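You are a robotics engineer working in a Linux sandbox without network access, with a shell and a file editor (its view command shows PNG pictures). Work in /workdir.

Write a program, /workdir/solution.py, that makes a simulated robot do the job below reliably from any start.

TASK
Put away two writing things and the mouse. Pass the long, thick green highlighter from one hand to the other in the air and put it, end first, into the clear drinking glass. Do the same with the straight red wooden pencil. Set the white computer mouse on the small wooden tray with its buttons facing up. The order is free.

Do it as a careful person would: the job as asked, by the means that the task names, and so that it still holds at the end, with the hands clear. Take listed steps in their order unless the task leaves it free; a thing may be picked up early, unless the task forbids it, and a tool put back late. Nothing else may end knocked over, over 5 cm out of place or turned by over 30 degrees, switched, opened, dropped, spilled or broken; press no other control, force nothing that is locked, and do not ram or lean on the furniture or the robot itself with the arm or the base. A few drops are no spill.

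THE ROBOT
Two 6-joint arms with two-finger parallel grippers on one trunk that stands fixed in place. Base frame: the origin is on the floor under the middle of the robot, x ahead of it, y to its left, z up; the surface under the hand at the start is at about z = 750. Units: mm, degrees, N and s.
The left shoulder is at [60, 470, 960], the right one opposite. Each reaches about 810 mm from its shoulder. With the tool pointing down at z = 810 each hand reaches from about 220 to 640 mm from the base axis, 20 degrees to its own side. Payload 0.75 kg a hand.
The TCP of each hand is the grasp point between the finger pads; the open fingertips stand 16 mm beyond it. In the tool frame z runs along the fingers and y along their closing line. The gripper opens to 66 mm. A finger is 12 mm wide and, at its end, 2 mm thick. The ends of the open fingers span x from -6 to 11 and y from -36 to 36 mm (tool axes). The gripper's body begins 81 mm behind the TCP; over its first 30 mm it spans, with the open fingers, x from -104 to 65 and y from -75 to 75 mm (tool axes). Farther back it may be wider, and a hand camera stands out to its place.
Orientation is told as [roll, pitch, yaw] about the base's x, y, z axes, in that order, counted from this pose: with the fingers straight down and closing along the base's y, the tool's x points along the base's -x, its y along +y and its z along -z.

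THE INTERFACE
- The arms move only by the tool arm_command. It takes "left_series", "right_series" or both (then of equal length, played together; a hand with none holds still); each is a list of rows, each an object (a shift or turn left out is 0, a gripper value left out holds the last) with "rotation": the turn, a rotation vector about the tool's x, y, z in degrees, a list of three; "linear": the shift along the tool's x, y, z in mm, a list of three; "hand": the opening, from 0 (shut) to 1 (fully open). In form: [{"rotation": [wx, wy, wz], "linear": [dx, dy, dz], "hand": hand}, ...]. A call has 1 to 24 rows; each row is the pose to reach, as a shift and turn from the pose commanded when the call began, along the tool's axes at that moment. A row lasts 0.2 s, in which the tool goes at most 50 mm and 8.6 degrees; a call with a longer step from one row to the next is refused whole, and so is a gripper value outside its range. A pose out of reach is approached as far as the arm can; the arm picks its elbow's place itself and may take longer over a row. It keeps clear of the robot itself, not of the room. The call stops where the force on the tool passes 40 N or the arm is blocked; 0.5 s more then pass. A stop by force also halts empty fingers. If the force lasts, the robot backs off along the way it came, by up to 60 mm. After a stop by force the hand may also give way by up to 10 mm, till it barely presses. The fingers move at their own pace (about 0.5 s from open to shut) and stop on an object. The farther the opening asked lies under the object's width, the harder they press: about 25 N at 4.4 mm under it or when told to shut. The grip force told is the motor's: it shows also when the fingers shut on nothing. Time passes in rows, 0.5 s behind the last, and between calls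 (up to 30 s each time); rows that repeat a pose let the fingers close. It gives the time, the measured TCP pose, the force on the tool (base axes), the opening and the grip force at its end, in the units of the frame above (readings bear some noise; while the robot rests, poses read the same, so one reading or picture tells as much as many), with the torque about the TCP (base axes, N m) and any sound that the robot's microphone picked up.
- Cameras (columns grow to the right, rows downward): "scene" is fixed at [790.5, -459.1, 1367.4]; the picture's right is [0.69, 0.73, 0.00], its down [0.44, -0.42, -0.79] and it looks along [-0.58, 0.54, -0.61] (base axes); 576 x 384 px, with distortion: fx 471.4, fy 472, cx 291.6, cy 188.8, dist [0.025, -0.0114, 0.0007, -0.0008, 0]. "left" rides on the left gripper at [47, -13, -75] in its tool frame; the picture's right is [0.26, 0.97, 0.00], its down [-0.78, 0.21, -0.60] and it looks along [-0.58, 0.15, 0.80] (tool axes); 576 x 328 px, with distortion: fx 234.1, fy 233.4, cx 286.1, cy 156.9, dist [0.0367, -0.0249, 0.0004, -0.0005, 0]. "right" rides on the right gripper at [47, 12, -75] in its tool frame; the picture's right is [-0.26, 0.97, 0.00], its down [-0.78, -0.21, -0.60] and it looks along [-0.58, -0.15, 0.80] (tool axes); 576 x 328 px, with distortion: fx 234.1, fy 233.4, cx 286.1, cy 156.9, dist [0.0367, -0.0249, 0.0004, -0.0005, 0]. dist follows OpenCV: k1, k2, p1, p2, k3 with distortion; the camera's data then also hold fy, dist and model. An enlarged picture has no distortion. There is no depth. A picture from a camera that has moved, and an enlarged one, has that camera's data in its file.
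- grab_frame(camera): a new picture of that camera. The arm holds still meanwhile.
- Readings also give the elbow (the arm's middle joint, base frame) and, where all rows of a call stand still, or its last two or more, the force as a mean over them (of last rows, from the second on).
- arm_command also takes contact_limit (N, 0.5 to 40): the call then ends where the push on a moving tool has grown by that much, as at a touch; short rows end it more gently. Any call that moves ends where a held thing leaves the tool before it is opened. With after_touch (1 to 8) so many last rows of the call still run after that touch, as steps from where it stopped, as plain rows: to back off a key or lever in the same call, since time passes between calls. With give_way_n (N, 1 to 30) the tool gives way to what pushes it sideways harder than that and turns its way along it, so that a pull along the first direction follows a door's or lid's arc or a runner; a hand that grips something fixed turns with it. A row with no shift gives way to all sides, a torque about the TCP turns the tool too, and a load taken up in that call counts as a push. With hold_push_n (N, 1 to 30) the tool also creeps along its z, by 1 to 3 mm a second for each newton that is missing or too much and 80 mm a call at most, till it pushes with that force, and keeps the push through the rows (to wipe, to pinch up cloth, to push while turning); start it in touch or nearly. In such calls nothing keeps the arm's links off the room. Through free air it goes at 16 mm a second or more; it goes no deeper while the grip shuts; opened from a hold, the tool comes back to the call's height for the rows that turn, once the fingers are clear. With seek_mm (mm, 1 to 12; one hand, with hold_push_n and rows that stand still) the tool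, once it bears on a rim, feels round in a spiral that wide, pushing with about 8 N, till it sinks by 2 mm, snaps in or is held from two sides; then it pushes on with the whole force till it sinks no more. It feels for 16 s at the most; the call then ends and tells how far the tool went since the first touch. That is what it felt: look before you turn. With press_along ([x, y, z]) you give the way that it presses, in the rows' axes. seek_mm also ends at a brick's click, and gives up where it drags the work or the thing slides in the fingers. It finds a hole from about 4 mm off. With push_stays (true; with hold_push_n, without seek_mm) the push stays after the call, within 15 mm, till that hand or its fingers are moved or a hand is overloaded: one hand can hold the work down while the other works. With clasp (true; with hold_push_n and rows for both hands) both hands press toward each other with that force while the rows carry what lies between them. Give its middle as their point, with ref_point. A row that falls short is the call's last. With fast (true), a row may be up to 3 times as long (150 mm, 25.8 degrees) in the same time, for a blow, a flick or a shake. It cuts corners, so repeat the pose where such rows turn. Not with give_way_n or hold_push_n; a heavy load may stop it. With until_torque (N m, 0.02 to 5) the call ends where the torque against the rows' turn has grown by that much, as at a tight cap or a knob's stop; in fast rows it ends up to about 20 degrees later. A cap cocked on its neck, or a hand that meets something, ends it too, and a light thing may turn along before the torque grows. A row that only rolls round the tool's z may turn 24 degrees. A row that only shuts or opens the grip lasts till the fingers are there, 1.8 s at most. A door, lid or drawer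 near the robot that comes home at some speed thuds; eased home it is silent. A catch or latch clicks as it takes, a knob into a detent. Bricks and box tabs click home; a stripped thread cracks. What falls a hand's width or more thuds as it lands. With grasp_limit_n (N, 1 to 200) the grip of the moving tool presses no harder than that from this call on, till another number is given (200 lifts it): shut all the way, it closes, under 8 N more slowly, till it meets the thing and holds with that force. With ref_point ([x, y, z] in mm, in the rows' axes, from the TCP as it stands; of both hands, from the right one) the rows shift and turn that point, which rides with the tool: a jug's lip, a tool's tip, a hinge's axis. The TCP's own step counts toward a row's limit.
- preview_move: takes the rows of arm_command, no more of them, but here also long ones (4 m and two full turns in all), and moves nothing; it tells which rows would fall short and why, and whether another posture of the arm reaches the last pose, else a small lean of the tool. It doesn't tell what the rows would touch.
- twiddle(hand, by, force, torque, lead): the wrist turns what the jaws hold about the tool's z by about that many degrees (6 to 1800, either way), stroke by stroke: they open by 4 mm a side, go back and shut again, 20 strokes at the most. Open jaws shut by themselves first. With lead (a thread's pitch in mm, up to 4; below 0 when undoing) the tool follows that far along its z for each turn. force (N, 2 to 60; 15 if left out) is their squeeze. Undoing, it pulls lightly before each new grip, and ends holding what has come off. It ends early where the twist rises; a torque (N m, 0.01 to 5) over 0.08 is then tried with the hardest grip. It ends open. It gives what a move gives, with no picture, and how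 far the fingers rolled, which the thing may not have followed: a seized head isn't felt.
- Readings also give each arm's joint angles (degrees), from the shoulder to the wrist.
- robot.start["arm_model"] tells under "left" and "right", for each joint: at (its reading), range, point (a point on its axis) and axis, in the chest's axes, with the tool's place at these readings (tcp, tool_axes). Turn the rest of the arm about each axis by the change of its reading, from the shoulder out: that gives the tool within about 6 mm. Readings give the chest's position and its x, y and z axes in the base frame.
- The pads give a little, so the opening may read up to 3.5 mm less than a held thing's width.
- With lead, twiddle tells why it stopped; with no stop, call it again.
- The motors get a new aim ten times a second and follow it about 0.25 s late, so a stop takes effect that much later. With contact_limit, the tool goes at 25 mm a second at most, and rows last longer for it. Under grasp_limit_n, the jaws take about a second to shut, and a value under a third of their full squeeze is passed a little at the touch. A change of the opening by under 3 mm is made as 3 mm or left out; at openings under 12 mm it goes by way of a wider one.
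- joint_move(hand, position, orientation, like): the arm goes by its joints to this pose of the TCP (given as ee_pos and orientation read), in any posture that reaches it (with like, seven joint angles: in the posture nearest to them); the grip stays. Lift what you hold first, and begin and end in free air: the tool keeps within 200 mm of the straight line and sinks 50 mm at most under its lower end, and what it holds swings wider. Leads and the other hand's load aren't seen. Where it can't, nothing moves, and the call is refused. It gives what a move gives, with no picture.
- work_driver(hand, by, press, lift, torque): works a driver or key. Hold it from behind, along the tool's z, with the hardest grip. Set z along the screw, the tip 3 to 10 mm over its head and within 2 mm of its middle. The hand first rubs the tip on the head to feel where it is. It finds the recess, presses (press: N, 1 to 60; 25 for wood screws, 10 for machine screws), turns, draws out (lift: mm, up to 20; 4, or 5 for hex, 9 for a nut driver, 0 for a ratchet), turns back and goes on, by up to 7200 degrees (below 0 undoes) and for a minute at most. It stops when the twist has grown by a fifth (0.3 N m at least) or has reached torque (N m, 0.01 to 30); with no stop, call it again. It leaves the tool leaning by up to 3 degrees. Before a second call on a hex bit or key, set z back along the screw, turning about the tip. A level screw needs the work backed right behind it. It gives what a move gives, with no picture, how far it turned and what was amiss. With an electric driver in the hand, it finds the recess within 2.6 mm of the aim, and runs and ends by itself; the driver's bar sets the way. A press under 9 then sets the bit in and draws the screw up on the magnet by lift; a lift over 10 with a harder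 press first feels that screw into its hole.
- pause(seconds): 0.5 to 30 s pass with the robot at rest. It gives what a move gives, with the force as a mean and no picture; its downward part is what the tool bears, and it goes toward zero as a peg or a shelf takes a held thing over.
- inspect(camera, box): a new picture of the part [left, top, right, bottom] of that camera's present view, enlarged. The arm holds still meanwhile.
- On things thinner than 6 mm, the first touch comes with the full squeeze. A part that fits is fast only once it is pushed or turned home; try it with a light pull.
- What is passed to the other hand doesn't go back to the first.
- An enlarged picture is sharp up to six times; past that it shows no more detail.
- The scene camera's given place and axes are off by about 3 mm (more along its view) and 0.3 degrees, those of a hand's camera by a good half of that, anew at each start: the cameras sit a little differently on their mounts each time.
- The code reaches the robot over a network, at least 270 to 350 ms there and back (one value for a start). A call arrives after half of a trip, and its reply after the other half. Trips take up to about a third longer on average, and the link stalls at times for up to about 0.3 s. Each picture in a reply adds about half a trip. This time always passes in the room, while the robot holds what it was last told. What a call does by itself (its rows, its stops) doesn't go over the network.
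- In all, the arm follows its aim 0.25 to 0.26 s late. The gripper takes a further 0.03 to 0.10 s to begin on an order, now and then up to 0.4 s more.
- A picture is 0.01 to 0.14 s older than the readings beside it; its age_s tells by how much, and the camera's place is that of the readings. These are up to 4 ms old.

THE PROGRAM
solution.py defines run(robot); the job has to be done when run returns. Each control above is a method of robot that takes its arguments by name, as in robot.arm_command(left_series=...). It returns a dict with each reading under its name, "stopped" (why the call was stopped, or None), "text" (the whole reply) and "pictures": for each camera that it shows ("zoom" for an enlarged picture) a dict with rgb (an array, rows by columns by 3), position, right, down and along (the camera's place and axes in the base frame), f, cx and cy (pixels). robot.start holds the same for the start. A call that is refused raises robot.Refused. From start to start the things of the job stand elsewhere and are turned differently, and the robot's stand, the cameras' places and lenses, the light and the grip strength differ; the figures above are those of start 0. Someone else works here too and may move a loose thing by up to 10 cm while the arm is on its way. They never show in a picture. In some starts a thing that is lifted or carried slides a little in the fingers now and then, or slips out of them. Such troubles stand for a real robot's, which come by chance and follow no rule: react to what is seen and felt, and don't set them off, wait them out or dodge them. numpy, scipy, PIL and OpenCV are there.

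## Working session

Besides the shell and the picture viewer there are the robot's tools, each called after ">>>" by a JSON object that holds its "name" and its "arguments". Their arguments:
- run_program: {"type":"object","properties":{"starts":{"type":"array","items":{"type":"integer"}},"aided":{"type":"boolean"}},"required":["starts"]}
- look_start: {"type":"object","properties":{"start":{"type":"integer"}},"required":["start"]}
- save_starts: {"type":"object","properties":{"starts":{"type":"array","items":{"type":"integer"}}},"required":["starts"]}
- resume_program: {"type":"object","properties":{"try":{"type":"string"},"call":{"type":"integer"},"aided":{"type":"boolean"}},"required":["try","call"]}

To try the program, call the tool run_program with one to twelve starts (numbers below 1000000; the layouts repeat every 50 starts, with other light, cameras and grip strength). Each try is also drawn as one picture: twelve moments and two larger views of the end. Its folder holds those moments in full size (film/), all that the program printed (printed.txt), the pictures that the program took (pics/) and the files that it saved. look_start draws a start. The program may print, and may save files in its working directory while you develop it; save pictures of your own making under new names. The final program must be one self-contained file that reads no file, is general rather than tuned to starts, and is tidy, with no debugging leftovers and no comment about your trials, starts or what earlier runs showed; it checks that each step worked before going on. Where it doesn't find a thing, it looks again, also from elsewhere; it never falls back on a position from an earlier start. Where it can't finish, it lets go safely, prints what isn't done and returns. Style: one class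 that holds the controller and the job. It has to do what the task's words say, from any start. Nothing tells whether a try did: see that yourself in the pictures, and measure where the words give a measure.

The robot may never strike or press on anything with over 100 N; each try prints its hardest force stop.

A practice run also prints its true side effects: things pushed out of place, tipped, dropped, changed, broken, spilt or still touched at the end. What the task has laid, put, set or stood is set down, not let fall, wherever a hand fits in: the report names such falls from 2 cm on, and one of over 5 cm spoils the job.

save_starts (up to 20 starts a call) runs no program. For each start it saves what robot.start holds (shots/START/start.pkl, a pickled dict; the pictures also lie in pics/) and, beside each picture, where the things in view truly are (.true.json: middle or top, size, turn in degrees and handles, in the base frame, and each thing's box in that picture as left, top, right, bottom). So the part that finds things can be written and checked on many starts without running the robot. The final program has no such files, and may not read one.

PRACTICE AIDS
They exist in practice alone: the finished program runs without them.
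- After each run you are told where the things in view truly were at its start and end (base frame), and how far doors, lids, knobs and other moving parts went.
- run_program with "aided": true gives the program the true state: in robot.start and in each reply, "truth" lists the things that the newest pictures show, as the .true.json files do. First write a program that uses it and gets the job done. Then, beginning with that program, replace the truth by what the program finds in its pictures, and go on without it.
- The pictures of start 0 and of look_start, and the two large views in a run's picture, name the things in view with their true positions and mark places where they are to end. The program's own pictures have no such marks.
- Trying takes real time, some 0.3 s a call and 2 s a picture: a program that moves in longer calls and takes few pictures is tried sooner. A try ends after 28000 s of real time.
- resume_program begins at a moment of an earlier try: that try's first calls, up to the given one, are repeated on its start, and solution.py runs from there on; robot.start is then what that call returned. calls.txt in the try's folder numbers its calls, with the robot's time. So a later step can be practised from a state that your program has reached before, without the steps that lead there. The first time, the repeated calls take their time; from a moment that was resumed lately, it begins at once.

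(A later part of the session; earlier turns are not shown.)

```bash
cd /workdir; cat src/a_geometry.py src/b_shapes.py src/c_pictures.py
```

```text
"""Puts the mouse on the tray, and passes the highlighter and the pencil into the glass.

One Gaussian belief holds what is not known exactly: the offsets of the joints and the cameras,
and where the things lie on the table or sit in the fingers. Each picture refines it by fitting
the things' edges. Poses are 4 x 4 frames; lengths are in mm and angles in degrees.
"""
import itertools
from types import SimpleNamespace as Record

import cv2
import numpy as np
from numpy.linalg import inv, norm
from scipy.ndimage import gaussian_filter1d
from scipy.spatial import ConvexHull
from scipy.spatial.distance import cdist
from scipy.spatial.transform import Rotation

HANDS = ("left", "right")
JOINTS = [0, 1, 3, 4, 5, 6]  # the real joints among the seven readings
TABLE = 750.0
FULL_OPENING = 66.0
FINGERTIP = 16.0  # how far the fingers reach beyond the TCP
DOWN = np.diag([-1.0, 1.0, -1.0])  # the tool's axes at roll = pitch = yaw = 0


# ---------------------------------------------------------------- geometry

def turn(*vector):
    return cv2.Rodrigues(np.radians(np.array(vector, float)))[0]


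def frame(origin=(0, 0, 0), axes=np.eye(3)):
    pose = np.eye(4)
    pose[:3, :3], pose[:3, 3] = axes, origin
    return pose


def nudge(six):
    """The frame of a shift and a rotation vector."""
    return frame(six[:3], turn(*six[3:]))


def between(start, end):
    """The shift and rotation vector, in the start's axes, that lead to the end."""
    step = inv(start) @ end
    return np.r_[step[:3, 3], Rotation.from_matrix(step[:3, :3]).as_rotvec(degrees=True)]


def place(pose, points):
    return np.asarray(points, float) @ pose[:3, :3].T + pose[:3, 3]


def heading(vector):
    return np.degrees(np.arctan2(vector[1], vector[0]))


def direction(azimuth, elevation=0):
    return turn(0, 0, azimuth) @ turn(0, -elevation, 0)[:, 0]


def raised(pose, height):
    return frame((0, 0, height)) @ pose


def other(hand):
    return HANDS[1 - HANDS.index(hand)]


def block(xs, ys, zs):
    return np.array(list(itertools.product(xs, ys, zs)), float)


def ring(x, radius, count=24):
    """A closed circle round the x axis."""
    angle = np.linspace(0, 2 * np.pi, count + 1)
    return np.c_[np.full(count + 1, x), radius * np.cos(angle), radius * np.sin(angle)]


def solid(corners):
    """A convex body: its corners, its face planes and points along its edges."""
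    hull = ConvexHull(corners)
    sides = np.unique(np.sort(np.vstack([hull.simplices[:, pair] for pair in ([0, 1], [1, 2], [2, 0])])), axis=0)
    cloud = np.vstack([np.linspace(a, b, 2 + int(norm(a - b) / 45)) for a, b in hull.points[sides]])
    return Record(corners=hull.points[hull.vertices], planes=np.unique(hull.equations.round(4), axis=0),
                  cloud=np.unique(cloud.round(1), axis=0))


def outside(body, points):
    """How far, at least, each point lies outside a convex solid."""
    return (points @ body.planes[:, :3].T + body.planes[:, 3]).max(-1)


def screened(body, eye, points, margin):
    """Whether the grown solid stands between the eye and each point."""
    height = body.planes[:, :3] @ eye + body.planes[:, 3] - margin
    rate = (points - eye) @ body.planes[:, :3].T + 1e-9
    crossing = -height / rate
    return np.where(rate < 0, crossing, 0).max(1).clip(0) < np.where(rate > 0, crossing, 1).min(1).clip(None, 1)


# ---------------------------------------------------------------- shapes

def outline(shade, points, span=(-np.inf, np.inf)):
    """The silhouette of a convex part that is strong in a shade, as far as it lies in a span of x."""
    return Record(kind="outline", shades=shade.split(), points=points, span=span)


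def border(shade, points, core=None):
    """A fixed curve with the shade on one side. It shows where it faces away from its core."""
    return Record(kind="border", shades=[shade], points=np.array(points, float), core=core)


def line(width, points, core=None):
    """A thin dark line."""
    return Record(kind="line", shades=["dark"], points=np.array(points, float), core=core, width=width)


def band(shade, x, radius, side):
    """The end of a pen's coloured stretch, which goes on to the given side."""
    return border(shade, ring(x, radius)[::-side], (x, 0, 0))


def oval(length, width, power, count):
    """A closed curve between an ellipse (power 2) and a rectangle."""
    angle = np.linspace(0, 2 * np.pi, count + 1)
    circle = np.c_[np.cos(angle), np.sin(angle)]
    return np.sign(circle) * np.abs(circle) ** (2 / power) * [length / 2, width / 2]


def mouse_top(plan):
    """The points of the mouse's dome over these places; x points to the buttons."""
    share = (np.abs(plan / [55.4, 28.3]) ** 3.3).sum(1) ** (1 / 3.3)
    return np.c_[plan, 3.5 + (16 - plan[:, 0] / 58) * (1 - share.clip(0, 1) ** 2.75) ** (1 / 2.75)]


MOUSE_SHELL = np.vstack([mouse_top(oval(110.8, 56.6, 3.3, 36) * size) for size in (1, 0.99, 0.96, 0.9, 0.8, 0.6, 0.3)])
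MARKER_BARREL = np.vstack([ring(-54, 7.4), ring(56, 8.1), ring(58.6, 7), ring(59.7, 4.5)])
OPAQUE = {"mouse": solid(MOUSE_SHELL[::3]), "highlighter": solid(np.vstack([ring(-61, 8, 8), ring(61, 8, 8)]))}
GLASS_RIM = ring(91.5, 39, 48)[:, [1, 2, 0]]
TRAY_BOX = block((-59.6, 59.6), (-39.6, 39.6), (0.3, 11.5))

# lift: height of the thing's origin when it lies on the table
# opening, loose: of the fingers, to pick it up and to let it go
# grips: how far behind its middle and how high over its underside the fingertips close, the best first
# stub: how much of a pen stays behind the fingers of the hand that takes it over
# patch: shade, height, length, width and squareness of the outline to search for
THINGS = {
    "highlighter": Record(
        lift=8.5, length=122, girth=17, opening=31, loose=31, stub=18, grips=[(25, 0), (42, 0), (5, 0), (25, 3), (42, 3)],
        patch=("green", 8.5, 114, 17, 10),
        cloud=np.vstack([ring(x, 8.5, 6) for x in np.linspace(-61, 61, 13)]),
        edges=[outline("green", MARKER_BARREL, (-50, 54)), outline("green", MARKER_BARREL, (57, 62)),
               band("green", -54, 7.4, 1), band("green", 14.3, 8, -1), band("green", 17.9, 8, 1)]),
    "pencil": Record(
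        lift=4, length=174, girth=8, opening=22, loose=24, stub=28, grips=[(25, 0), (45, 0), (5, 0), (62, 0)],
        patch=("red", 4, 133, 8, 10),
        cloud=np.vstack([ring(x, 4, 4) for x in np.linspace(-87, 87, 22)]),
        edges=[outline("red", np.vstack([ring(-63, 3.2), ring(72.3, 3.2)]), (-61, 67)),
               outline("red", np.vstack([ring(-85.8, 3.5), ring(-77.3, 3.5)])),
               band("red", -63, 3.2, 1), band("red", 72.3, 3.2, -1)]),
    "mouse": Record(
        lift=0, girth=58, opening=66, loose=60.8, grips=[(4, 0), (4, 3), (18, 0), (18, 3), (4, 6), (4, 9)],
        patch=("blue", 9, 112, 58, 2.8), cloud=MOUSE_SHELL[::2],
        edges=[*(outline("blue light dark", MOUSE_SHELL, span) for span in ((-60, -35), (-35, 35), (35, 60))),
               line(0.5, mouse_top(np.linspace((12.2, -22), (12.2, 22), 13)), (12, 0, -25)),
               line(0.5, mouse_top(np.linspace((13, 0), (48, 0), 10)), (20, 0, -60))]),
    "tray": Record(
        lift=0, patch=("brown", 8, 120, 80, 20), cloud=block(np.linspace(-60, 60, 13), np.linspace(-40, 40, 9), [12]),
        edges=[outline("brown", TRAY_BOX, span) for span in ((-61, -59), (-59, 59), (59, 61))]),
    "glass": Record(
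        lift=0, patch=("thread", 91.5, 78, 78, 2), cloud=np.vstack([ring(z, 40)[:, [1, 2, 0]] for z in (30, 50, 70, 92)]),
        edges=[line(2.5, GLASS_RIM[start:start + 17], (0, 0, -9000)) for start in (0, 16, 32)]),
}

FINGER_SECTIONS = ((16, -3, 9, 0, 2), (-15, -13, 18, 2, 17), (-55, -25, 33, 6, 27), (-76, -25, 33, 6, 27))
FINGER = np.vstack([block(s[1:3], s[3:5], s[:1]) for s in FINGER_SECTIONS])  # y counts from the pad
FINGERS = {side: solid(FINGER * [1, side, 1]) for side in (1, -1)}
FINGER_EDGE = np.array([[-10.4, 2.3, -10], [-1.3, -0.1, 16], [8, -0.1, 16], [8.3, 1.4, 16], [13.2, 14.1, -10]])
PALM = [solid(corners) for corners in (
    block((-35, 35), (-75, 75), (-103, -78)),      # rail
    block((-104, -30), (-28, 28), (-145, -92)),    # box on the back
    block((35, 70), (-30, 30), (-100, -70)),       # camera
    block((-38, 38), (-45, 45), (-240, -103)))]    # wrist


def finger_edges(width):
    """The outlines of both fingers as the hand's own camera sees them."""
    points = FINGER_EDGE + [0, width / 2, 0]
    return [border("dark", points), border("dark", points[::-1] * [1, -1, 1])]


def lying(name, pose):
    """The pose of a thing that lies on the table right under this one."""
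    return frame((*pose[:2, 3], TABLE + THINGS[name].lift), turn(0, 0, heading(pose[:3, 0])))


PENS = ("highlighter", "pencil")
HOMES = {"mouse": "tray", "highlighter": "glass", "pencil": "glass"}
GLASS_FLOOR, GLASS_TOP = 12.0, 92.0
FLOOR_BORE, TOP_BORE = 31.0, 37.0  # the glass's inner radii
TRAY_SEAT = 9.0  # between the tray's floor and its rim, on which the ends of the mouse come to rest
PAD = np.array([3.0, 0.0, 7.0])  # the middle of the pads in the tool's frame
FIXED_OBSTACLES = np.vstack([
    block(range(620, 760, 35), range(-600, 601, 30), [TABLE + 65]),  # the clutter at the back of the table
    block([172], range(-600, 601, 20), (800, 830, 858)),             # the front and the top of the robot's trunk
    block((100, 135), range(-330, 331, 30), [858])])

HOVER = 45      # height of the fingertips for the look before a grasp
TOUCH = 2.5     # how far under the table the fingertips are aimed, to be sure that they reach it
CARRY = 36      # height at which a thing is carried over the table
BACK_OFF = 55   # how far a hand stays back from a pen before it takes it and after it lets go
OVER_RIM = 120  # from the floor of the glass to where a pen's lower end starts its way in
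RELAY_COST = 7  # of setting the mouse down half way for the other hand
ATTEMPTS = 7    # for each thing

# Standard deviations of shifts and turns
SCENE_ERROR = [4, 4, 6, 0.35, 0.35, 0.35]
ARM_ERRORS = {"joints": [2, 1.2, 1.2, 4, 2.5, 4], "lens": [1.3, 1.3, 2.5, 0.2, 0.2, 0.2],
              "play": [0.8, 0.8, 0.8, 0.12, 0.12, 0.12]}
LYING = [6, 6, 0.1, 0.1, 0.1, 5]
PROPPED = [8, 8, 6, 7, 7, 6]
NUDGED = [1.5, 1.5, 0, 0, 0, 1.5]
GRIPPED = [2, 0.4, 1.5, 1, 3, 1]
SLID = np.array([4, 0.2, 2.5, 0.5, 5, 0.5])
LEANING = [4, 7, 7, 0.1, 9, 9]
SEATED = [4, 4, 3, 2, 3, 4]
GOOD_SUPPORT = 0.62  # share of a thing's visible edges that a picture has to show
MOST_SURPRISE = 45   # squared standard deviations by which one picture may move the belief


# ---------------------------------------------------------------- pictures

def develop(picture):
    """Takes the distortion out of a picture and splits it into the shades that the things stand out in."""
    focal = np.array([picture["f"], picture.get("fy", picture["f"])])
    centre = np.array([picture["cx"], picture["cy"]])
    rgb = np.asarray(picture["rgb"], np.float32)
    if picture.get("dist") is not None:
        lens = np.array([[focal[0], 0, centre[0]], [0, focal[1], centre[1]], [0, 0, 1]])
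        grid = cv2.initUndistortRectifyMap(lens, np.array(picture["dist"]), None, lens, rgb.shape[1::-1], cv2.CV_32FC1)
        rgb = cv2.remap(rgb, *grid, cv2.INTER_CUBIC, borderMode=cv2.BORDER_REPLICATE).clip(0)
    rgb = cv2.GaussianBlur(rgb, (0, 0), 0.7)
    grey = rgb.mean(2)
    rgb /= np.median(rgb[grey >= np.percentile(grey, 70)], 0) + 1
    red, green, blue = rgb.transpose(2, 0, 1)
    grey = rgb.mean(2)
    dark = -np.log(grey + 0.08)
    shades = {
        "green": 3 * (green - np.maximum(red, blue)) / (green + red + 0.3),
        "red": 2 * (red - green) / (red + green + 0.3),
        "brown": 3 * (red - blue) / (red + blue + 0.3),
        "blue": cv2.GaussianBlur(30 * (blue - (red + green) / 2) / (grey + 0.5), (0, 0), 1).clip(-1, 1.5),
        "dark": dark,
        "light": 2.5 * grey.clip(0, 1.15),
        "thread": 6 * cv2.morphologyEx(dark, cv2.MORPH_TOPHAT, np.ones((7, 7), np.uint8)),
    }
    axes = Rotation.from_matrix(np.c_[picture["right"], picture["down"], picture["along"]]).as_matrix()
    return Record(shades=shades, focal=focal, centre=centre, size=np.array(grey.shape[::-1]),
                  pose=frame(picture["position"], axes))


def pixels(view, points):
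    """Where points that are given in the camera's axes show."""
    return points[..., :2] / np.maximum(points[..., 2:], 5) * view.focal + view.centre


def sample(image, where):
    where = where.astype(np.float32)
    return cv2.remap(image, where[..., 0], where[..., 1], cv2.INTER_LINEAR, borderMode=cv2.BORDER_REPLICATE)


def trace(view, pose, edge):
    """Points along an edge of a thing at this pose before the camera, and the edge's normals in the picture."""
    points = edge.points
    flat = pixels(view, place(pose, points))
    if edge.kind == "outline":
        order = cv2.convexHull(flat.astype(np.float32), returnPoints=False)[:, 0]
        points, flat = points[np.r_[order, order[0]]], flat[np.r_[order, order[0]]]
    steps = np.diff(flat, axis=0)
    lengths = norm(steps, axis=1) + 1e-9
    ends = np.r_[0, np.cumsum(lengths)]
    marks = np.arange(0.5, ends[-1], max(1.0, ends[-1] / 1500))
    piece = np.searchsorted(ends, marks) - 1
    points = points[piece] + np.diff(points, axis=0)[piece] * ((marks - ends[piece]) / lengths[piece])[:, None]
    normals = steps[piece, ::-1] * [1, -1] / lengths[piece, None]
    seen = place(pose, points)
    shows = (seen[:, 2] > 25) & (np.abs(pixels(view, seen) - view.size / 2) < view.size / 2 - 5).all(1)
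    if edge.kind == "outline":
        shows &= (points[:, 0] > edge.span[0]) & (points[:, 0] < edge.span[1])
    elif edge.core is not None:
        facing = seen - place(pose, edge.core)
        shows &= (facing * seen).sum(1) < -0.42 * norm(facing, axis=1) * norm(seen, axis=1)
    keep = np.flatnonzero(shows)
    keep = keep[::max(1, round(np.sqrt(len(keep)) / 5))]
    return points[keep], normals[keep]


def edge_evidence(view, edge, where, normals, reach, blur, scale):
    """From 0 to 1: how much the picture looks like the edge, each half pixel along the normals."""
    offsets = np.arange(-2 * (reach + 12), 2 * (reach + 12) + 1) / 2
    rays = where[:, None] + offsets[:, None] * normals[:, None]
    sideways = normals[:, None, ::-1] * [-1, 1]
    strength = 0
    for shade in edge.shades:
        profile = sum(sample(view.shades[shade], rays + s * sideways) for s in (-1.2, 0, 1.2)) / 3
        if edge.kind == "line":
            profile = gaussian_filter1d(profile, blur + 0.3 * edge.width * scale)
            flank = int(min(3 + 2 * blur + 1.4 * edge.width * scale, 20))
            peak = profile - np.maximum(np.roll(profile, flank, 1), np.roll(profile, -flank, 1))
            answer = peak * (1 + blur) * (2 + 4 / edge.width)
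        else:
            answer = -gaussian_filter1d(profile, 2 * blur, order=1) * (blur + 1) * 7.5
        strength = strength + answer[:, 24:-24].clip(0)
    return strength / (strength + 0.5)


def best_shift(slopes, weights, evidence, start, reach, rng):
    """Searches the whitened state for the step that lays the most edge points on evidence."""
    _, gains, ways = np.linalg.svd(slopes * np.sqrt(weights / weights.sum())[:, None], full_matrices=False)
    count = max(1, np.count_nonzero(gains > 0.05))
    ways, spread = ways[:count], 1 / np.sqrt(1 + (4 * gains[:count] / reach) ** 2)
    effect, known, rows = ways @ slopes.T, ways @ start, np.arange(len(slopes))

    def best(steps):
        column = np.rint(2 * (steps @ effect + reach)).astype(int).clip(0, evidence.shape[1] - 1)
        return steps[np.argmax(evidence[rows, column] @ weights - 0.5 * ((known + steps) ** 2).sum(1))]

    step = np.zeros(count)
    for size in (1.3, 1, 0.5, 0.25):
        step = best(step + np.vstack([np.zeros(count), rng.normal(size=(800, count)) * spread * size]))
    for way in list(np.diag(spread)) * 2:
        step = best(step + np.linspace(-3, 3, 49)[:, None] * way)
    return step @ ways


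def patches(view, camera, thing):
    """The places on the table, the likeliest first, where the picture has an outline like the thing's."""
    shade, height, length, width, power = thing.patch
    cell, border_cells = 2.0, 50
    xs, ys = np.arange(40, 840, cell), np.arange(-660, 660, cell)
    seen = place(inv(camera), block(xs, ys, [TABLE + height])).reshape(len(xs), len(ys), 3)
    where = pixels(view, seen)
    inside = (seen[..., 2] > 25) & (np.abs(where - view.size / 2) < view.size / 2).all(2)
    plan = sample(view.shades[shade], where)
    if shade == "blue":
        pale = (sample(view.shades["light"], where) > 0.75) & (sample(view.shades["brown"], where) < 0.3)
        inside &= cv2.erode((pale & (plan > -0.95)).astype(np.uint8), np.ones((5, 5), np.uint8)) > 0
        plan = 3 * cv2.GaussianBlur(plan, (0, 0), 1)
    else:
        plan = 1.5 * cv2.GaussianBlur((plan - 0.1).clip(0), (0, 0), 0.8)
    plan -= cv2.GaussianBlur(plan, (0, 0), 5)
    if shade == "thread":
        evidence = [np.tanh(3 * plan) * inside] * 16
    else:
        slope = np.stack(np.gradient(plan), -1)
        evidence = [np.tanh(-10 * slope @ turn(0, 0, 22.5 * k)[:2, 0]) * inside for k in range(16)]
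    evidence = np.array(evidence, np.float32)
    curve = oval(length, width, power, 20000)
    run = np.r_[0, np.cumsum(norm(np.diff(curve, axis=0), axis=1))]
    picks = np.searchsorted(run, np.linspace(0, run[-1], 49)[:-1] + 1).clip(1)
    points, normals = curve[picks], (curve[picks] - curve[picks - 1])[:, ::-1] * [1, -1]
    rows, columns = len(xs) - 2 * border_cells, len(ys) - 2 * border_cells
    yaws = [0] if length == width else np.arange(0, 180, 3 if width < 20 else 6)
    scores = np.zeros((len(yaws), rows, columns), np.float32)
    for score, yaw in zip(scores, yaws):
        spin = turn(0, 0, yaw)[:2, :2].T
        for (i, j), normal in zip(np.rint(points @ spin / cell).astype(int) + border_cells, normals @ spin):
            score += evidence[round(heading(normal) / 22.5) % 16, i:i + rows, j:j + columns] / len(points)
    score, which = scores.max(0), scores.argmax(0)
    found = []
    while len(found) < 4 and score.max() > 0.15:
        i, j = np.unravel_index(score.argmax(), score.shape)
        spot = (xs[i + border_cells], ys[j + border_cells], TABLE + thing.lift)
        found.append(frame(spot, turn(0, 0, yaws[which[i, j]])))
        score[max(i - 20, 0):i + 21, max(j - 20, 0):j + 21] = 0
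    return found
```

```bash
cd /workdir; cat src/d_body.py; cat src/f_seeing.py
```

```text
class DeskTidier:
    """Controls both arms and does the job."""

    def __init__(self, robot):
        self.robot = robot
        self.rng = np.random.default_rng(0)
        self.arms = {hand: self.model_arm(hand) for hand in HANDS}
        self.slots, spreads = {}, []
        for key, spread in [("scene", SCENE_ERROR), *((name, LYING) for name in THINGS),
                            *(((hand, part), spread) for hand in HANDS for part, spread in ARM_ERRORS.items())]:
            self.slots[key] = slice(len(spreads), len(spreads) + 6)
            spreads += spread
        self.mean, self.cov = np.zeros(len(spreads)), np.diag(np.square(spreads))
        self.anchors = {}  # the things whose place is known
        self.takers = {}   # the hand that each pen has been passed to
        self.done = set()
        self.overview = develop(robot.start["pictures"]["scene"])
        self.note(robot.start)

    # ------------------------------------------------------------ the robot's body

    def model_arm(self, hand):
        start = self.robot.start
        model = start["arm_model"][hand]
        chest = frame(start["chest position"], np.transpose(start["chest axes"]))
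        points = place(chest, model["point"])[JOINTS]
        axes = np.array(model["axis"])[JOINTS] @ chest[:3, :3].T
        axes /= norm(axes, axis=1, keepdims=True)
        links = []
        for near, far, width in ((1, 2, 55), (2, 4, 40)):
            along = points[far] - points[near]
            across = np.cross(axes[1], along) / norm(along)
            box = block((0, 1), (-width, width), (-width, width)) @ np.array([along, across, axes[1]])
            links.append(solid(points[near] + box))
        lens = develop(start["pictures"][hand]).pose
        return Record(
            points=points, axes=axes, links=links, shoulder=points[1],
            zero=np.array(model["at"])[JOINTS], limits=np.array(model["range"])[JOINTS].T,
            home=chest @ frame(model["tcp"], Rotation.from_matrix(np.transpose(model["tool_axes"])).as_matrix()),
            mount=inv(self.read_pose(start, hand)) @ lens, q=None,
            command=self.read_pose(start, hand), aim=np.array(start[hand + "_joint angles"])[JOINTS],
            sure=False, drive=np.zeros(6))

    @staticmethod
    def read_pose(reply, hand):
        axes = Rotation.from_euler("xyz", reply[hand + "_orientation"], degrees=True).as_matrix()
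        return frame(reply[hand + "_ee_pos"], axes @ DOWN)

    def chain(self, hand, q):
        """The tool's pose, each joint's screw (velocity at the origin, spin; per degree) and each link's motion."""
        arm, motion = self.arms[hand], np.eye(4)
        motions = []
        for point, axis, angle in zip(arm.points, arm.axes, q - arm.zero):
            spin = turn(*axis * angle)
            motion = motion @ frame(point - spin @ point, spin)
            motions.append(motion)
        motions = np.array(motions)
        axes = np.einsum("kij,kj->ki", motions[:, :3, :3], arm.axes)
        points = np.einsum("kij,kj->ki", motions[:, :3, :3], arm.points) + motions[:, :3, 3]
        return motion @ arm.home, np.radians(np.c_[np.cross(points, axes), axes].T), motions

    def invert(self, hand, pose, q):
        """The joint angles near q that give the pose, or None."""
        q = np.array(q, float)
        weight = np.array([1, 1, 1, 200, 200, 200])
        for _ in range(25):
            now, screws, _ = self.chain(hand, q)
            error = np.r_[pose[:3, 3] - now[:3, 3], Rotation.from_matrix(pose[:3, :3] @ now[:3, :3].T).as_rotvec()]
            error *= weight
            if norm(error) < 0.03:
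                return q
            slope = np.vstack([screws[:3] + np.cross(screws[3:].T, now[:3, 3]).T, screws[3:]]) * weight[:, None]
            step = np.linalg.solve(slope.T @ slope + 0.003 * np.eye(6), slope.T @ error)
            q += step / max(1, np.abs(step).max() / 30)
            q[2] = max(q[2], self.arms[hand].limits[0, 2])
        return None

    def note(self, reply):
        """Takes in the readings of a reply."""
        self.reading = reply
        for hand in HANDS:
            self.note_pose(hand, self.read_pose(reply, hand), np.array(reply[hand + "_joint angles"])[JOINTS])
        return reply

    def note_pose(self, hand, pose, rough):
        """Sharpens the joint angles by the pose. What is known of the arm's play fades as it moves."""
        arm = self.arms[hand]
        q = self.invert(hand, pose, rough)
        q = rough if q is None or np.abs(q - rough).max() > 3 else q
        if arm.q is not None:
            self.fade((hand, "play"), np.exp(-norm(q - arm.q) / 30), ARM_ERRORS["play"])
        arm.q = q

    def width(self, hand):
        return self.reading[hand + "_grip_width"]

    def solids(self, hand, q, width):
        """The fingers and the other convex parts of an arm, each with its pose."""
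        tool, _, motions = self.chain(hand, q + self.mean[self.slots[hand, "joints"]])
        tool = tool @ nudge(self.mean[self.slots[hand, "play"]])
        return ([(tool @ frame((0, side * width / 2, 0)), body) for side, body in FINGERS.items()]
                + [(tool, body) for body in PALM] + list(zip(motions[1:3], self.arms[hand].links)))

    # ------------------------------------------------------------ the belief

    def fade(self, key, share, spread):
        """Keeps a share of what is known about one part of the state; the rest returns to the given spread."""
        slot = self.slots[key]
        self.mean[slot] *= share
        self.cov[slot] *= share
        self.cov[:, slot] *= share
        self.cov[slot, slot] += (1 - share ** 2) * np.diag(np.square(spread))

    def loosen(self, name, spread):
        self.cov[self.slots[name], self.slots[name]] += np.diag(np.square(spread))

    def lay(self, name, pose, spread=LYING):
        """From now on the thing is believed to rest at about this pose."""
        self.anchors[name] = Record(hand=None, pivot=pose, rest=np.eye(4))
        self.fade(name, 0, spread)

    def resting(self, name, pose):
        """The pose and the spread for a thing that has come down about here: on the table, or partly on another."""
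        pose = lying(name, pose)
        plan = place(pose, THINGS[name].cloud)[:, :2]
        for each in self.anchors if name in HOMES else ():
            under = place(self.pose(each), THINGS[each].cloud)
            if each != name and under[:, 2].max() < TABLE + 35 and cdist(plan, under[:, :2]).min() < 7:
                return raised(pose, 8), np.multiply(PROPPED, [1, 1, 1, 0.01 if name in PENS else 1, 1, 1])
        return pose, LYING

    def attach(self, name, hand, in_tool, pivot, spread):
        """From now on the thing is believed to ride with the hand; it may turn about the pivot."""
        self.anchors[name] = Record(hand=hand, pivot=frame(pivot), rest=inv(frame(pivot)) @ in_tool)
        self.fade(name, 0, spread)

    def bend(self, pose, slopes, key, state):
        """Applies one part of the state to a frame, and notes how the frame moves with it."""
        slot, bent = self.slots[key], pose @ nudge(state[self.slots[key]])
        spins = np.radians(pose[:3, :3])
        slopes[:, slot] = np.block([[pose[:3, :3], np.cross(bent[:3, 3], spins.T).T], [np.zeros((3, 3)), spins]])
        return bent, slopes

    def locate(self, name, state):
        """The true pose of a hand or a thing, and its screw for each entry of the state."""
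        slopes = np.zeros((6, len(self.mean)))
        if name in HANDS:
            slot = self.slots[name, "joints"]
            tool, slopes[:, slot], _ = self.chain(name, self.arms[name].q + state[slot])
            return self.bend(tool, slopes, (name, "play"), state)
        anchor = self.anchors[name]
        parent, slopes = self.locate(anchor.hand, state) if anchor.hand else (np.eye(4), slopes)
        pose, slopes = self.bend(parent @ anchor.pivot, slopes, name, state)
        return pose @ anchor.rest, slopes

    def locate_camera(self, view, state):
        if view.camera == "scene":
            return self.bend(view.pose, np.zeros((6, len(self.mean))), "scene", state)
        tool, slopes = self.locate(view.camera, state)
        return self.bend(tool @ self.arms[view.camera].mount, slopes, (view.camera, "lens"), state)

    def pose(self, name):
        return self.locate(name, self.mean)[0]

    def spot(self, name):
        return self.pose(name)[:3, 3]

    def holder(self, name):
        return self.anchors[name].hand if name in self.anchors else None

    def load(self, hand):
        return next((name for name in self.anchors if self.holder(name) == hand), None)

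    def in_tool(self, name):
        return inv(self.pose(self.holder(name))) @ self.pose(name)

    def hidden(self, camera, eye, name, points):
        """Which of the thing's points, in the base frame, the robot or another thing hides from a camera."""
        bodies = []
        for hand in HANDS:
            parts = self.solids(hand, self.arms[hand].q, self.width(hand))
            bodies += parts[:2] if hand == camera else parts
        bodies += [(self.pose(each), body) for each, body in OPAQUE.items() if each != name and each in self.anchors]
        covered = np.zeros(len(points), bool)
        for pose, body in bodies:
            own_eye, own_points = place(inv(pose), eye), place(inv(pose), points)
            covered |= screened(body, own_eye, own_points, 1 + 0.006 * norm(own_eye - body.corners.mean(0)))
        return covered

    def edges_in_view(self, view, names, state):
        """The visible edges of the named things or hands, and how they shift in the picture with the state."""
        camera, camera_slopes = self.locate_camera(view, state)
        found = []
        for index, name in enumerate(names):
            pose, slopes = self.locate(name, state)
            edges = finger_edges(self.width(name)) if name in HANDS else THINGS[name].edges
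            for edge in edges:
                points, normals = trace(view, inv(camera) @ pose, edge)
                points = place(pose, points)
                if len(points) and name not in HANDS:
                    shows = ~self.hidden(view.camera, camera[:3, 3], name, points)
                    points, normals = points[shows], normals[shows]
                if len(points) < 3:
                    continue
                seen = place(inv(camera), points)
                sideways = normals * view.focal / seen[:, 2:]
                pull = np.c_[sideways, -(sideways * seen[:, :2]).sum(1) / seen[:, 2]] @ camera[:3, :3].T
                scale = view.focal[0] / seen[:, 2].mean()
                swell = np.zeros((len(points), len(names)))
                swell[:, index] = (0.4 + 0.2 * scale) * (edge.kind != "line")
                found.append(Record(
                    name=name, edge=edge, where=pixels(view, seen), normals=normals, scale=scale, swell=swell,
                    slopes=np.c_[pull, np.cross(points, pull)] @ (slopes - camera_slopes)))
        return found

    def match(self, view, names):
        """Fits the belief to a picture without adopting the result. Tells how well each thing is borne out."""
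        root, size = np.linalg.cholesky(self.cov), len(self.mean)
        state, reach = np.zeros(size + len(names)), None  # whitened; the tail swells each thing's outline
        for stage in range(5):
            edges = self.edges_in_view(view, names, self.mean + root @ state[:size])
            if not edges:
                return Record(support={}, score=0, surprise=0, edges=[])
            slopes = np.vstack([np.c_[e.slopes @ root, e.swell] for e in edges])
            least = 3 + max(e.scale for e in edges)
            reach = int(np.clip(2.5 * norm(slopes, axis=1).max() if stage == 0 else reach / 2.5, least, 70))
            blur = np.clip(reach / 14, 0.8, 3)
            evidence = np.vstack([
                edge_evidence(view, e.edge, e.where + (e.swell @ state[size:])[:, None] * e.normals,
                              e.normals, reach, blur, e.scale) for e in edges])
            counts = np.concatenate([[len(e.where)] * len(e.where) for e in edges])
            noise = np.concatenate([[0.5 + 0.25 * e.scale] * len(e.where) for e in edges])
            step = np.zeros_like(state)
            if stage < 3:
                step = best_shift(slopes, 4 / np.sqrt(counts), evidence, state, reach, self.rng)
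            offsets = np.linspace(-reach, reach, evidence.shape[1])
            for _ in range(4):
                window = np.exp(-0.5 * ((offsets - (slopes @ step)[:, None]) / (blur + noise[:, None])) ** 2)
                votes = (evidence / (1 - evidence)) ** 3 * window
                measured = votes @ offsets / (votes.sum(1) + 1e-9)
                quality = (evidence * window).max(1) * np.exp(-0.1 * ((measured - slopes @ step) / noise) ** 2)
                weights = quality ** 2 / noise ** 2 / np.maximum(1, counts / 12)
                precision = np.eye(len(state)) + slopes.T @ (slopes * weights[:, None])
                step = np.linalg.solve(precision, slopes.T @ (weights * measured) - state)
            state = state + step
        for edge, good in zip(edges, np.split(quality, np.cumsum([len(e.where) for e in edges]))):
            edge.quality = good
        support = {}
        for name in {e.name for e in edges}:
            own = [e.quality for e in edges if e.name == name]
            if sum(map(len, own)) >= 15:
                support[name] = np.average([np.mean(q > 0.3) for q in own], weights=[len(q) ** 0.5 for q in own])
        return Record(mean=self.mean + root @ state[:size], cov=root @ inv(precision)[:size, :size] @ root.T,
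                      support=support, surprise=state[:size] @ state[:size], edges=edges,
                      score=quality @ (4 / np.sqrt(counts)) - 0.5 * state @ state)

    def absorb(self, view, names):
        """Refines the belief by those of the named things that the picture bears out, and returns them."""
        names = list(names)
        while names:
            fit = self.match(view, names)
            names = [name for name in names if name in fit.support]
            weakest = min(names, key=fit.support.get, default=None)
            if names and fit.support[weakest] >= GOOD_SUPPORT and fit.surprise < MOST_SURPRISE:
                self.mean, self.cov = fit.mean, (fit.cov + fit.cov.T) / 2
                return names
            names = [name for name in names if name != weakest]
        return []

    # ------------------------------------------------------------ seeing

    def picture(self, camera, box=None):
        if box is None:
            view = develop(self.robot.grab_frame(camera=camera)["pictures"][camera])
        else:
            view = develop(self.robot.inspect(camera=camera, box=box)["pictures"]["zoom"])
        view.camera = camera
        if camera in HANDS:
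            self.note_pose(camera, view.pose @ inv(self.arms[camera].mount), self.arms[camera].q)
        return view

    def close_up(self, point, radius=110):
        """An enlarged picture of the scene round a point; the whole scene where the point lies outside it."""
        seen = place(inv(self.overview.pose), point)
        middle, half = pixels(self.overview, seen), radius * self.overview.focal / max(seen[2], 100)
        box = np.clip([middle - half, middle + half], 0, self.overview.size - 1).astype(int)
        return self.picture("scene", box.ravel().tolist() if (box[1] - box[0]).min() > 20 else None)

    def view_of(self, camera, name):
        return self.close_up(self.spot(name) + [0, 0, 50 * (name == "glass")]) if camera == "scene" else self.picture(camera)

    def confirm(self, names, cameras):
        """Looks at the named things with each camera in turn. Returns the things that were seen where expected."""
        seen = set()
        for camera in cameras:
            seen.update(self.absorb(self.view_of(camera, names[0]), self.anchors))
        return seen & set(names)

    def in_sight(self, view, name):
        """The share of a thing that lies in the picture and is not hidden."""
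        camera = self.locate_camera(view, self.mean)[0]
        points = place(self.pose(name), GLASS_RIM if name == "glass" else THINGS[name].cloud)
        inside = (np.abs(pixels(view, place(inv(camera), points)) - view.size / 2) < view.size / 2).all(1)
        return np.mean(inside & ~self.hidden(view.camera, camera[:3, 3], name, points))

    def adopt(self, view, name, guesses, spread, least_sight=0.7):
        """Tries each guessed pose against a picture and keeps the best, if the picture bears it out."""
        before = self.mean.copy(), self.cov.copy(), dict(self.anchors)
        best, highest = None, 0
        for guess in guesses:
            self.lay(name, guess, spread)
            fit = self.match(view, [name])
            if fit.support.get(name, 0) > 0.72 and fit.score > highest and self.in_sight(view, name) > least_sight:
                best, highest = (fit, guess), fit.score
        if best is None:
            self.mean, self.cov, self.anchors = before
            return False
        self.lay(name, best[1], spread)
        self.mean, self.cov = best[0].mean, (best[0].cov + best[0].cov.T) / 2
        return True

    def search(self, view, name):
        """Looks for a thing anywhere on the table in this picture."""
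        for guess in patches(view, self.locate_camera(view, self.mean)[0], THINGS[name]):
            near = self.close_up(guess[:3, 3] + [0, 0, THINGS[name].patch[1]]) if view.camera == "scene" else view
            turns = (0,) if name in ("glass", "tray") else (0, 180)
            guess, spread = self.resting(name, guess)
            if self.adopt(near, name, [guess @ frame(axes=turn(0, 0, angle)) for angle in turns], spread):
                return True
        return False

    def viewpoint(self, hand, target, azimuth, elevation, distance, spin=0):
        """A tool pose whose camera sees the target just beyond the fingertips, looking down along the azimuth."""
        sight = np.array([-0.3, 0, 0.954])
        axes = turn(0, 0, azimuth) @ turn(0, elevation - 72.5, 0) @ DOWN @ turn(*sight * spin)
        return frame(target - axes @ (self.arms[hand].mount[:3, 3] + sight * distance), axes)

    def survey(self, hand, target, aside=0, elevation=70, distance=300, spin=0):
        """Takes a picture of a place on the table with a hand's camera, from as near this angle as the arm gets."""
        obstacles, outward = self.obstacles(hand), target - self.arms[hand].shoulder
        options = []
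        for back, lower, further in itertools.product(range(0, 300, 50), (0, 12), (0, 60)):
            pose = self.viewpoint(hand, target - back * direction(heading(outward)), heading(outward) + aside,
                                  elevation - lower, distance + further, spin)
            options.append((back / 40 + lower / 8 + further / 40, raised(pose, max(0, TABLE + 150 - pose[2, 3]))))
        pose = self.cheapest(options, lambda pose: self.cost(hand, pose, obstacles, least_gap=30))
        if pose is not None:
            self.travel(hand, pose)
        return self.picture(hand)

    def watch(self, hand, target, name, points):
        """Points a free hand's camera at the target, from where it sees these points past the other hand."""
        obstacles = self.obstacles(hand)
        self.open_wide(hand)
        options = []
        for aside, elevation, distance in itertools.product((0, -25, 25, -50, 50), (60, 47, 36), (230, 300, 400)):
            pose = self.viewpoint(hand, target, heading(target - self.arms[hand].shoulder) + aside, elevation, distance)
            covered = self.hidden(hand, place(pose, self.arms[hand].mount[:3, 3]), name, points).mean()
            options.append((10 * covered + distance / 100 + abs(elevation - 50) / 15 + abs(aside) / 60, pose))
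        pose = self.cheapest(options, lambda pose: self.cost(hand, pose, obstacles, least_gap=45))
        if pose is not None:
            self.travel(hand, pose)

    def still_there(self, view, name):
        """Whether the picture shows a loose thing where it was last seen."""
        if name not in self.anchors:
            return False
        self.loosen(name, NUDGED)
        return name in self.absorb(view, self.anchors) and self.in_sight(view, name) > 0.55

    def found_in_scene(self, name):
        if name in self.anchors and self.still_there(self.view_of("scene", name), name):
            return True
        return self.search(self.picture("scene"), name)

    def found_by_hand(self, name, target):
        """Looks at a place from the nearest free hand. What turns up anew has to show from another side as well."""
        hand = min(HANDS, key=lambda hand: (bool(self.load(hand)), norm(self.arms[hand].shoulder - target)))
        if not self.load(other(hand)):
            self.park(other(hand))
        self.open_wide(hand)
        view = self.survey(hand, target, distance=340)
        if self.still_there(view, name):
            return True
        last = self.pose(name) if name in self.anchors else None
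        if not self.search(view, name):
            return False
        if any(self.still_there(self.survey(hand, self.spot(name), aside, 58), name) for aside in (35, -35)):
            return True
        self.anchors.pop(name) if last is None else self.lay(name, last)
        return False

    def find(self, name):
        """Makes sure where a loose thing is: where it was last seen, anywhere in the scene, or from the hands."""
        if self.found_in_scene(name):
            return
        places = [np.array([x, y, TABLE]) for x in (470, 330) for y in (0, 160, -160, 320, -320)]
        if name in self.anchors:
            places = [self.spot(name)] + sorted(places, key=lambda each: norm(each - self.spot(name)))
        for hand in sorted(HANDS, key=lambda hand: bool(self.load(hand))):
            self.make_room(hand, places[0])
        if self.found_in_scene(name):
            return
        if not any(self.found_by_hand(name, target) for target in places + [each + (70, 80, 0) for each in places]):
            raise RuntimeError(f"the {name} is nowhere to be seen")

    def prepare(self):
        """Maps the things with the scene camera, then finds each arm's offsets by looking at them from all sides."""
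        for hand in HANDS:
            self.jump(hand, self.posture(hand, self.parking(hand)))
        scene = self.picture("scene")
        for name in THINGS:
            self.search(scene, name)
        for hand, side in zip(HANDS, (1, -1)):
            shoulder = self.arms[hand].shoulder
            nearest = sorted((self.spot(name) for name in self.anchors), key=lambda spot: norm(spot - shoulder))
            target = np.mean(nearest[:3] or [[400, 150 * side, TABLE]], 0)
            for aside, elevation, distance, spin in ((0, 75, 360, 0), (10, 80, 290, 70), (-35, 52, 300, 20),
                                                     (0, 88, 260, -20), (35, 52, 300, -30), (0, 70, 280, -80)):
                view = self.survey(hand, target, aside * side, elevation, distance, spin * side)
                self.absorb(view, [*self.anchors, hand])
            self.park(hand)
        for name in THINGS:
            self.find(name)
```

```bash
cd /workdir; cat src/e_moving.py
```

```text
    # ------------------------------------------------------------ planning moves

    def posture(self, hand, pose, near=None):
        """The joint readings at which the tool truly has this pose, or None where the arm can't take it well."""
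        arm, offsets = self.arms[hand], self.mean[self.slots[hand, "joints"]]
        pose = pose @ inv(nudge(self.mean[self.slots[hand, "play"]]))
        wrist = place(pose, place(inv(arm.home), arm.points[4])) - arm.shoulder
        if not 170 < norm(wrist) < norm(np.diff(arm.points[[1, 2, 4]], axis=0), axis=1).sum():
            return None
        if near is None:
            seed = np.array([arm.zero[0], 30, 80, 0, 70, 0.0])
            seed[0] += arm.axes[0, 2] * (heading(wrist) - heading(arm.points[4] - arm.shoulder))
            twist = self.chain(hand, seed)[0][:3, :3].T @ pose[:3, :3]
            seed[5] = (arm.axes[5] @ arm.home[:3, 2]) * heading([twist[0, 0] + twist[1, 1], twist[1, 0] - twist[0, 1]])
        q = self.invert(hand, pose, seed if near is None else near + offsets)
        if q is None:
            return None
        q = (q - offsets + 180) % 360 - 180
        within = (q > arm.limits[0] + 4).all() and (q < arm.limits[1] - 4).all()
        return q if within and q[2] > 27 and q[4] > 14 and abs(q[3]) < 130 else None

    @staticmethod
    def strain(q):
        """A cost for a stretched elbow, a straight wrist and joints near their ends."""
        if q is None:
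            return np.inf
        return np.clip([(50 - q[2]) / 15, (40 - q[4]) / 12, (abs(q[5]) - 130) / 15, (abs(q[3]) - 70) / 25], 0, None).sum()

    def obstacles(self, hand, but=(), other_q=None):
        """Points of all that this hand has to keep clear of."""
        things = [place(self.pose(name), THINGS[name].cloud) for name in self.anchors
                  if name not in but and self.holder(name) != hand]
        if other(hand) not in but:
            q = self.arms[other(hand)].q if other_q is None else other_q
            things += [place(pose, body.cloud) for pose, body in self.solids(other(hand), q, self.width(other(hand)))]
        return np.vstack([FIXED_OBSTACLES, *things])

    def clearance(self, hand, q, obstacles, width=None):
        """The gap between the arm with its load and the obstacles, and their height over the table."""
        parts = self.solids(hand, q, self.width(hand) if width is None else width)
        gap = min(outside(body, place(inv(pose), obstacles)).min() for pose, body in parts)
        points = [place(pose, body.corners) for pose, body in parts]
        if self.load(hand):
            points.append(place(parts[2][0] @ self.in_tool(self.load(hand)), THINGS[self.load(hand)].cloud))
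            gap = min(gap, cdist(points[-1], obstacles).min())
        return np.array([gap, np.vstack(points)[:, 2].min() - TABLE])

    def cost(self, hand, pose, obstacles, width=None, least_gap=8):
        """How awkward and how tight a pose is; infinite where it can't be taken."""
        q = self.posture(hand, pose)
        if q is None:
            return np.inf
        gap, height = self.clearance(hand, q, obstacles, width)
        return self.strain(q) + max(0, least_gap + 15 - gap) / 5 if gap > least_gap and height > -4 else np.inf

    @staticmethod
    def cheapest(options, further_cost):
        """Of (cost, option) pairs, the option with the lowest total cost, or None."""
        best, lowest = None, np.inf
        for cost, option in sorted(options, key=lambda pair: pair[0]):
            if cost >= lowest:
                break
            total = cost + further_cost(option)
            if total < lowest:
                best, lowest = option, total
        return best

    def straight(self, hand, start, end, pace):
        """Postures along the tool's straight line, gathering and losing speed gently; None if it can't be kept."""
        first, last = self.chain(hand, start)[0], self.chain(hand, end)[0]
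        steps = 1 + int(max(norm(last[:3, 3] - first[:3, 3]) / pace, norm(end - start) / 6))
        path = []
        for share in (1 - np.cos(np.linspace(0, np.pi, steps + 1)[1:])) / 2:
            blend = start + share * (end - start)
            pose = frame(first[:3, 3] + share * (last[:3, 3] - first[:3, 3]), self.chain(hand, blend)[0][:3, :3])
            q = self.invert(hand, pose, blend)
            if q is None or q[4] < min(12, start[4] - 2) or np.abs(q - blend).max() > 45:
                return None
            path.append(q)
        return path

    def detours(self, hand, start, end):
        """Lists of postures to pass on the way: none, then round by the side, then over the top."""
        yield []
        middle = self.chain(hand, (start + end) / 2)[0]
        middle[:3, 3] = (self.chain(hand, start)[0] + self.chain(hand, end)[0])[:3, 3] / 2
        for shift in itertools.product((-50, -100, 50), (0, -60, 60), [0]):
            via = self.invert(hand, frame(shift) @ middle, (start + end) / 2)
            if via is not None and self.load(hand) == "mouse":
                yield [via]
        for angle in (6, 12, 20, 30):
            start_up, end_up = (q + [0, -angle, 0, 0, min(angle, 118 - q[4]), 0] for q in (start, end))
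            yield from ([end_up], [start_up], [start_up, end_up])

    # ------------------------------------------------------------ moving

    def lag(self, hand, q, drive):
        """How far each joint's aim has to lead it against friction; drive is -1 to 1, the way it is to go."""
        tool, screws, _ = self.chain(hand, q)
        lever = np.degrees(screws[2, 1] + np.cross(screws[3:, 1], place(tool, (0, 0, -120)))[2])
        ahead = np.array([0.2, -0.15, 0.2, 0.3, 0.37, 0.27])
        back = np.array([-0.23, 0.0054 * lever, -1.05, -0.22, -0.37, -0.33])
        return (ahead + back) / 2 + drive * (ahead - back) / 2

    def went_through(self, hand, reply):
        """Takes in the reply to a move. After a stop, the poses last commanded are only roughly known."""
        self.note(reply)
        if not reply["stopped"] and "out of reach" not in reply["text"]:
            return True
        for each in HANDS if reply["stopped"] else [hand]:
            arm = self.arms[each]
            arm.command, arm.aim, arm.sure = self.read_pose(reply, each), arm.q, False
        return False

    def send(self, hand, aims):
        """Commands the tool through these poses."""
        arm = self.arms[hand]
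        poses = [arm.command]
        for aim in aims:
            start, step = poses[-1], between(poses[-1], aim)
            pieces = 1 + int(max(norm(step[:3]) / 45, norm(step[3:]) / 6.8))
            poses += [start @ nudge(step * (k + 1) / pieces) for k in range(pieces)]
        for first in range(1, len(poses), 20):
            steps = [between(arm.command, pose) for pose in poses[first:first + 20]]
            reply = self.robot.arm_command(**{hand + "_series": [
                {"linear": step[:3].tolist(), "rotation": step[3:].tolist()} for step in steps]})
            arm.command = poses[first:first + 20][-1]
            arrived = self.went_through(hand, reply) and norm(reply[hand + "_ee_pos"] - arm.command[:3, 3]) < 60
            arm.sure &= arrived
            self.check_grips()
            if not arrived:
                raise RuntimeError(f"the {hand} arm fell short of its aim: {reply['stopped'] or 'out of reach'}")

    def steer(self, hand, path, leads):
        """Moves the joints along a path with their aims ahead by these leads. Their slack is first taken up gently."""
        arm = self.arms[hand]
        slack = arm.q + leads[0] - arm.aim
        aims = [arm.aim + share * slack for share in (0.55, 0.82, 0.95) if np.abs(slack).max() > 0.5]
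        aims += list(np.add(path, leads))
        arm.aim = aims[-1]
        self.send(hand, [self.chain(hand, q)[0] for q in aims + aims[-1:]])

    def follow(self, hand, path):
        """Moves the joints along a path, making up for their friction."""
        arm, leads = self.arms[hand], []
        for index, q in enumerate(path):
            change = path[min(index + 1, len(path) - 1)] - (path[index - 1] if index else arm.q)
            arm.drive = np.where(np.abs(change) > 0.1, np.sign(change), arm.drive)
            leads.append(self.lag(hand, q, arm.drive))
        self.steer(hand, path, leads)

    def settle(self, hand, pose, tolerance):
        """Corrects what friction has left over. A joint that turns back stays short at first, so as not to hunt."""
        arm, trim = self.arms[hand], np.zeros(6)
        for _ in range(6):
            goal, miss = self.posture(hand, pose, arm.q), between(self.pose(hand), pose)
            if goal is None or (norm(miss[:3]) < tolerance and norm(miss[3:]) < 0.8 * tolerance):
                return
            error = goal - arm.q
            drive = np.where(np.abs(error) > [0.05, 0.07, 0.08, 0.12, 0.12, 0.25], np.sign(error), 0)
            short = drive * [0.03, 0.2, 0.3, 0.05, 0.18, 0.05]
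            trim = np.where(drive == arm.drive, trim + error.clip(-0.6, 0.6), -short) * np.abs(drive)
            arm.drive = drive
            self.steer(hand, [goal], [self.lag(hand, goal, drive) + trim])

    def relax(self, hand):
        """Lets the arm rest where it is, so that it no longer presses on what it touches."""
        self.arms[hand].drive = np.zeros(6)
        self.follow(hand, [self.arms[hand].q])

    def slide(self, hand, pose, tolerance=None, pace=8):
        """A short, slow, straight move near things."""
        arm = self.arms[hand]
        goal = self.posture(hand, pose, arm.q)
        path = None if goal is None or np.abs(goal - arm.q).max() > 60 else self.straight(hand, arm.q, goal, pace)
        if path is None:
            raise RuntimeError(f"the {hand} hand can't get there in a straight line")
        self.follow(hand, path)
        if tolerance:
            self.settle(hand, pose, tolerance)

    def jump(self, hand, q):
        """A move by the joints in free air, after which the commanded pose is known."""
        arm = self.arms[hand]
        aim = q + self.lag(hand, q, 0)
        pose = self.chain(hand, aim)[0]
        angles = Rotation.from_matrix(pose[:3, :3] @ DOWN).as_euler("xyz", degrees=True)
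        reply = self.robot.joint_move(hand=hand, position=pose[:3, 3].tolist(), orientation=angles.tolist(),
                                      like=np.insert(q, 2, 0).tolist())
        arm.command, arm.aim, arm.sure, arm.drive = pose, aim, True, np.zeros(6)
        self.went_through(hand, reply)

    def travel(self, hand, pose, but=()):
        """Goes to a pose by a way that keeps clear of the things, the table and the other arm."""
        arm, goal = self.arms[hand], self.posture(hand, pose)
        if goal is None:
            raise RuntimeError(f"the {hand} hand can't reach the place")
        if not arm.sure:
            self.jump(hand, arm.q)
        obstacles = self.obstacles(hand, but)
        needed = np.min([(20, 60), *(self.clearance(hand, q, obstacles) for q in (arm.q, goal))], 0) - 3
        for vias in self.detours(hand, arm.q, goal):
            stops = [arm.q, *vias, goal]
            legs = [self.straight(hand, a, b, 18 if self.load(hand) else 26) for a, b in zip(stops, stops[1:])]
            if all(legs) and all((self.clearance(hand, q, obstacles) > needed).all() for q in sum(legs, [])):
                return self.follow(hand, sum(legs, []))
        raise RuntimeError(f"the {hand} hand has no clear way")

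    def grip(self, hand, width):
        """Opens or shuts the fingers, once more if a stop has halted them."""
        rows = [{"hand": float(np.clip(width / FULL_OPENING, 0, 1))}] * 3
        if not any(self.went_through(hand, self.robot.arm_command(**{hand + "_series": rows})) for _ in range(2)):
            raise RuntimeError(f"the {hand} fingers were stopped")

    def open_wide(self, hand):
        if self.width(hand) < FULL_OPENING - 1.5:
            self.grip(hand, FULL_OPENING)

    def check_grips(self):
        """Raises if a thing has slipped out. It is then first looked for on the table under its last place."""
        for hand in HANDS:
            name = self.load(hand)
            if name and self.width(hand) < 0.35 * THINGS[name].girth:
                self.lay(name, *self.resting(name, self.pose(name)))
                raise RuntimeError(f"the {name} has left the {hand} hand")

    def parking(self, hand):
        return frame(self.arms[hand].shoulder + [240, 0, 120], DOWN)

    def park(self, hand):
        if norm(self.spot(hand) - self.parking(hand)[:3, 3]) > 40:
            self.travel(hand, self.parking(hand))

    def make_room(self, hand, spot):
        """Takes a hand out of the way of a place. With a load it stays over the table, and as low as it is."""
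        if not self.load(hand):
            return self.park(hand)
        pose, obstacles = self.pose(hand), self.obstacles(hand)
        places = [np.array([x, y, pose[2, 3]]) for x in (350, 410) for y in range(-300, 301, 50)]
        options = [(max(0, 220 - norm((each - spot)[:2])) / 20 + norm(each - pose[:3, 3]) / 300, frame(each, pose[:3, :3]))
                   for each in places]
        aside = self.cheapest(options, lambda aside: self.cost(hand, aside, obstacles))
        if aside is not None:
            self.travel(hand, aside)

    def withdraw(self, hand, height):
        """Raises the hand straight up, as far of this height as the arm can."""
        arm = self.arms[hand]
        self.follow(hand, self.straight(hand, arm.q, self.lifted(hand, height), 10) or [arm.q])

    def lifted(self, hand, height):
        arm = self.arms[hand]
        q = self.posture(hand, raised(self.pose(hand), height), arm.q)
        return arm.q + np.array([0, -1, 0, 0, 1, 0]) * height / 9 if q is None else q
```

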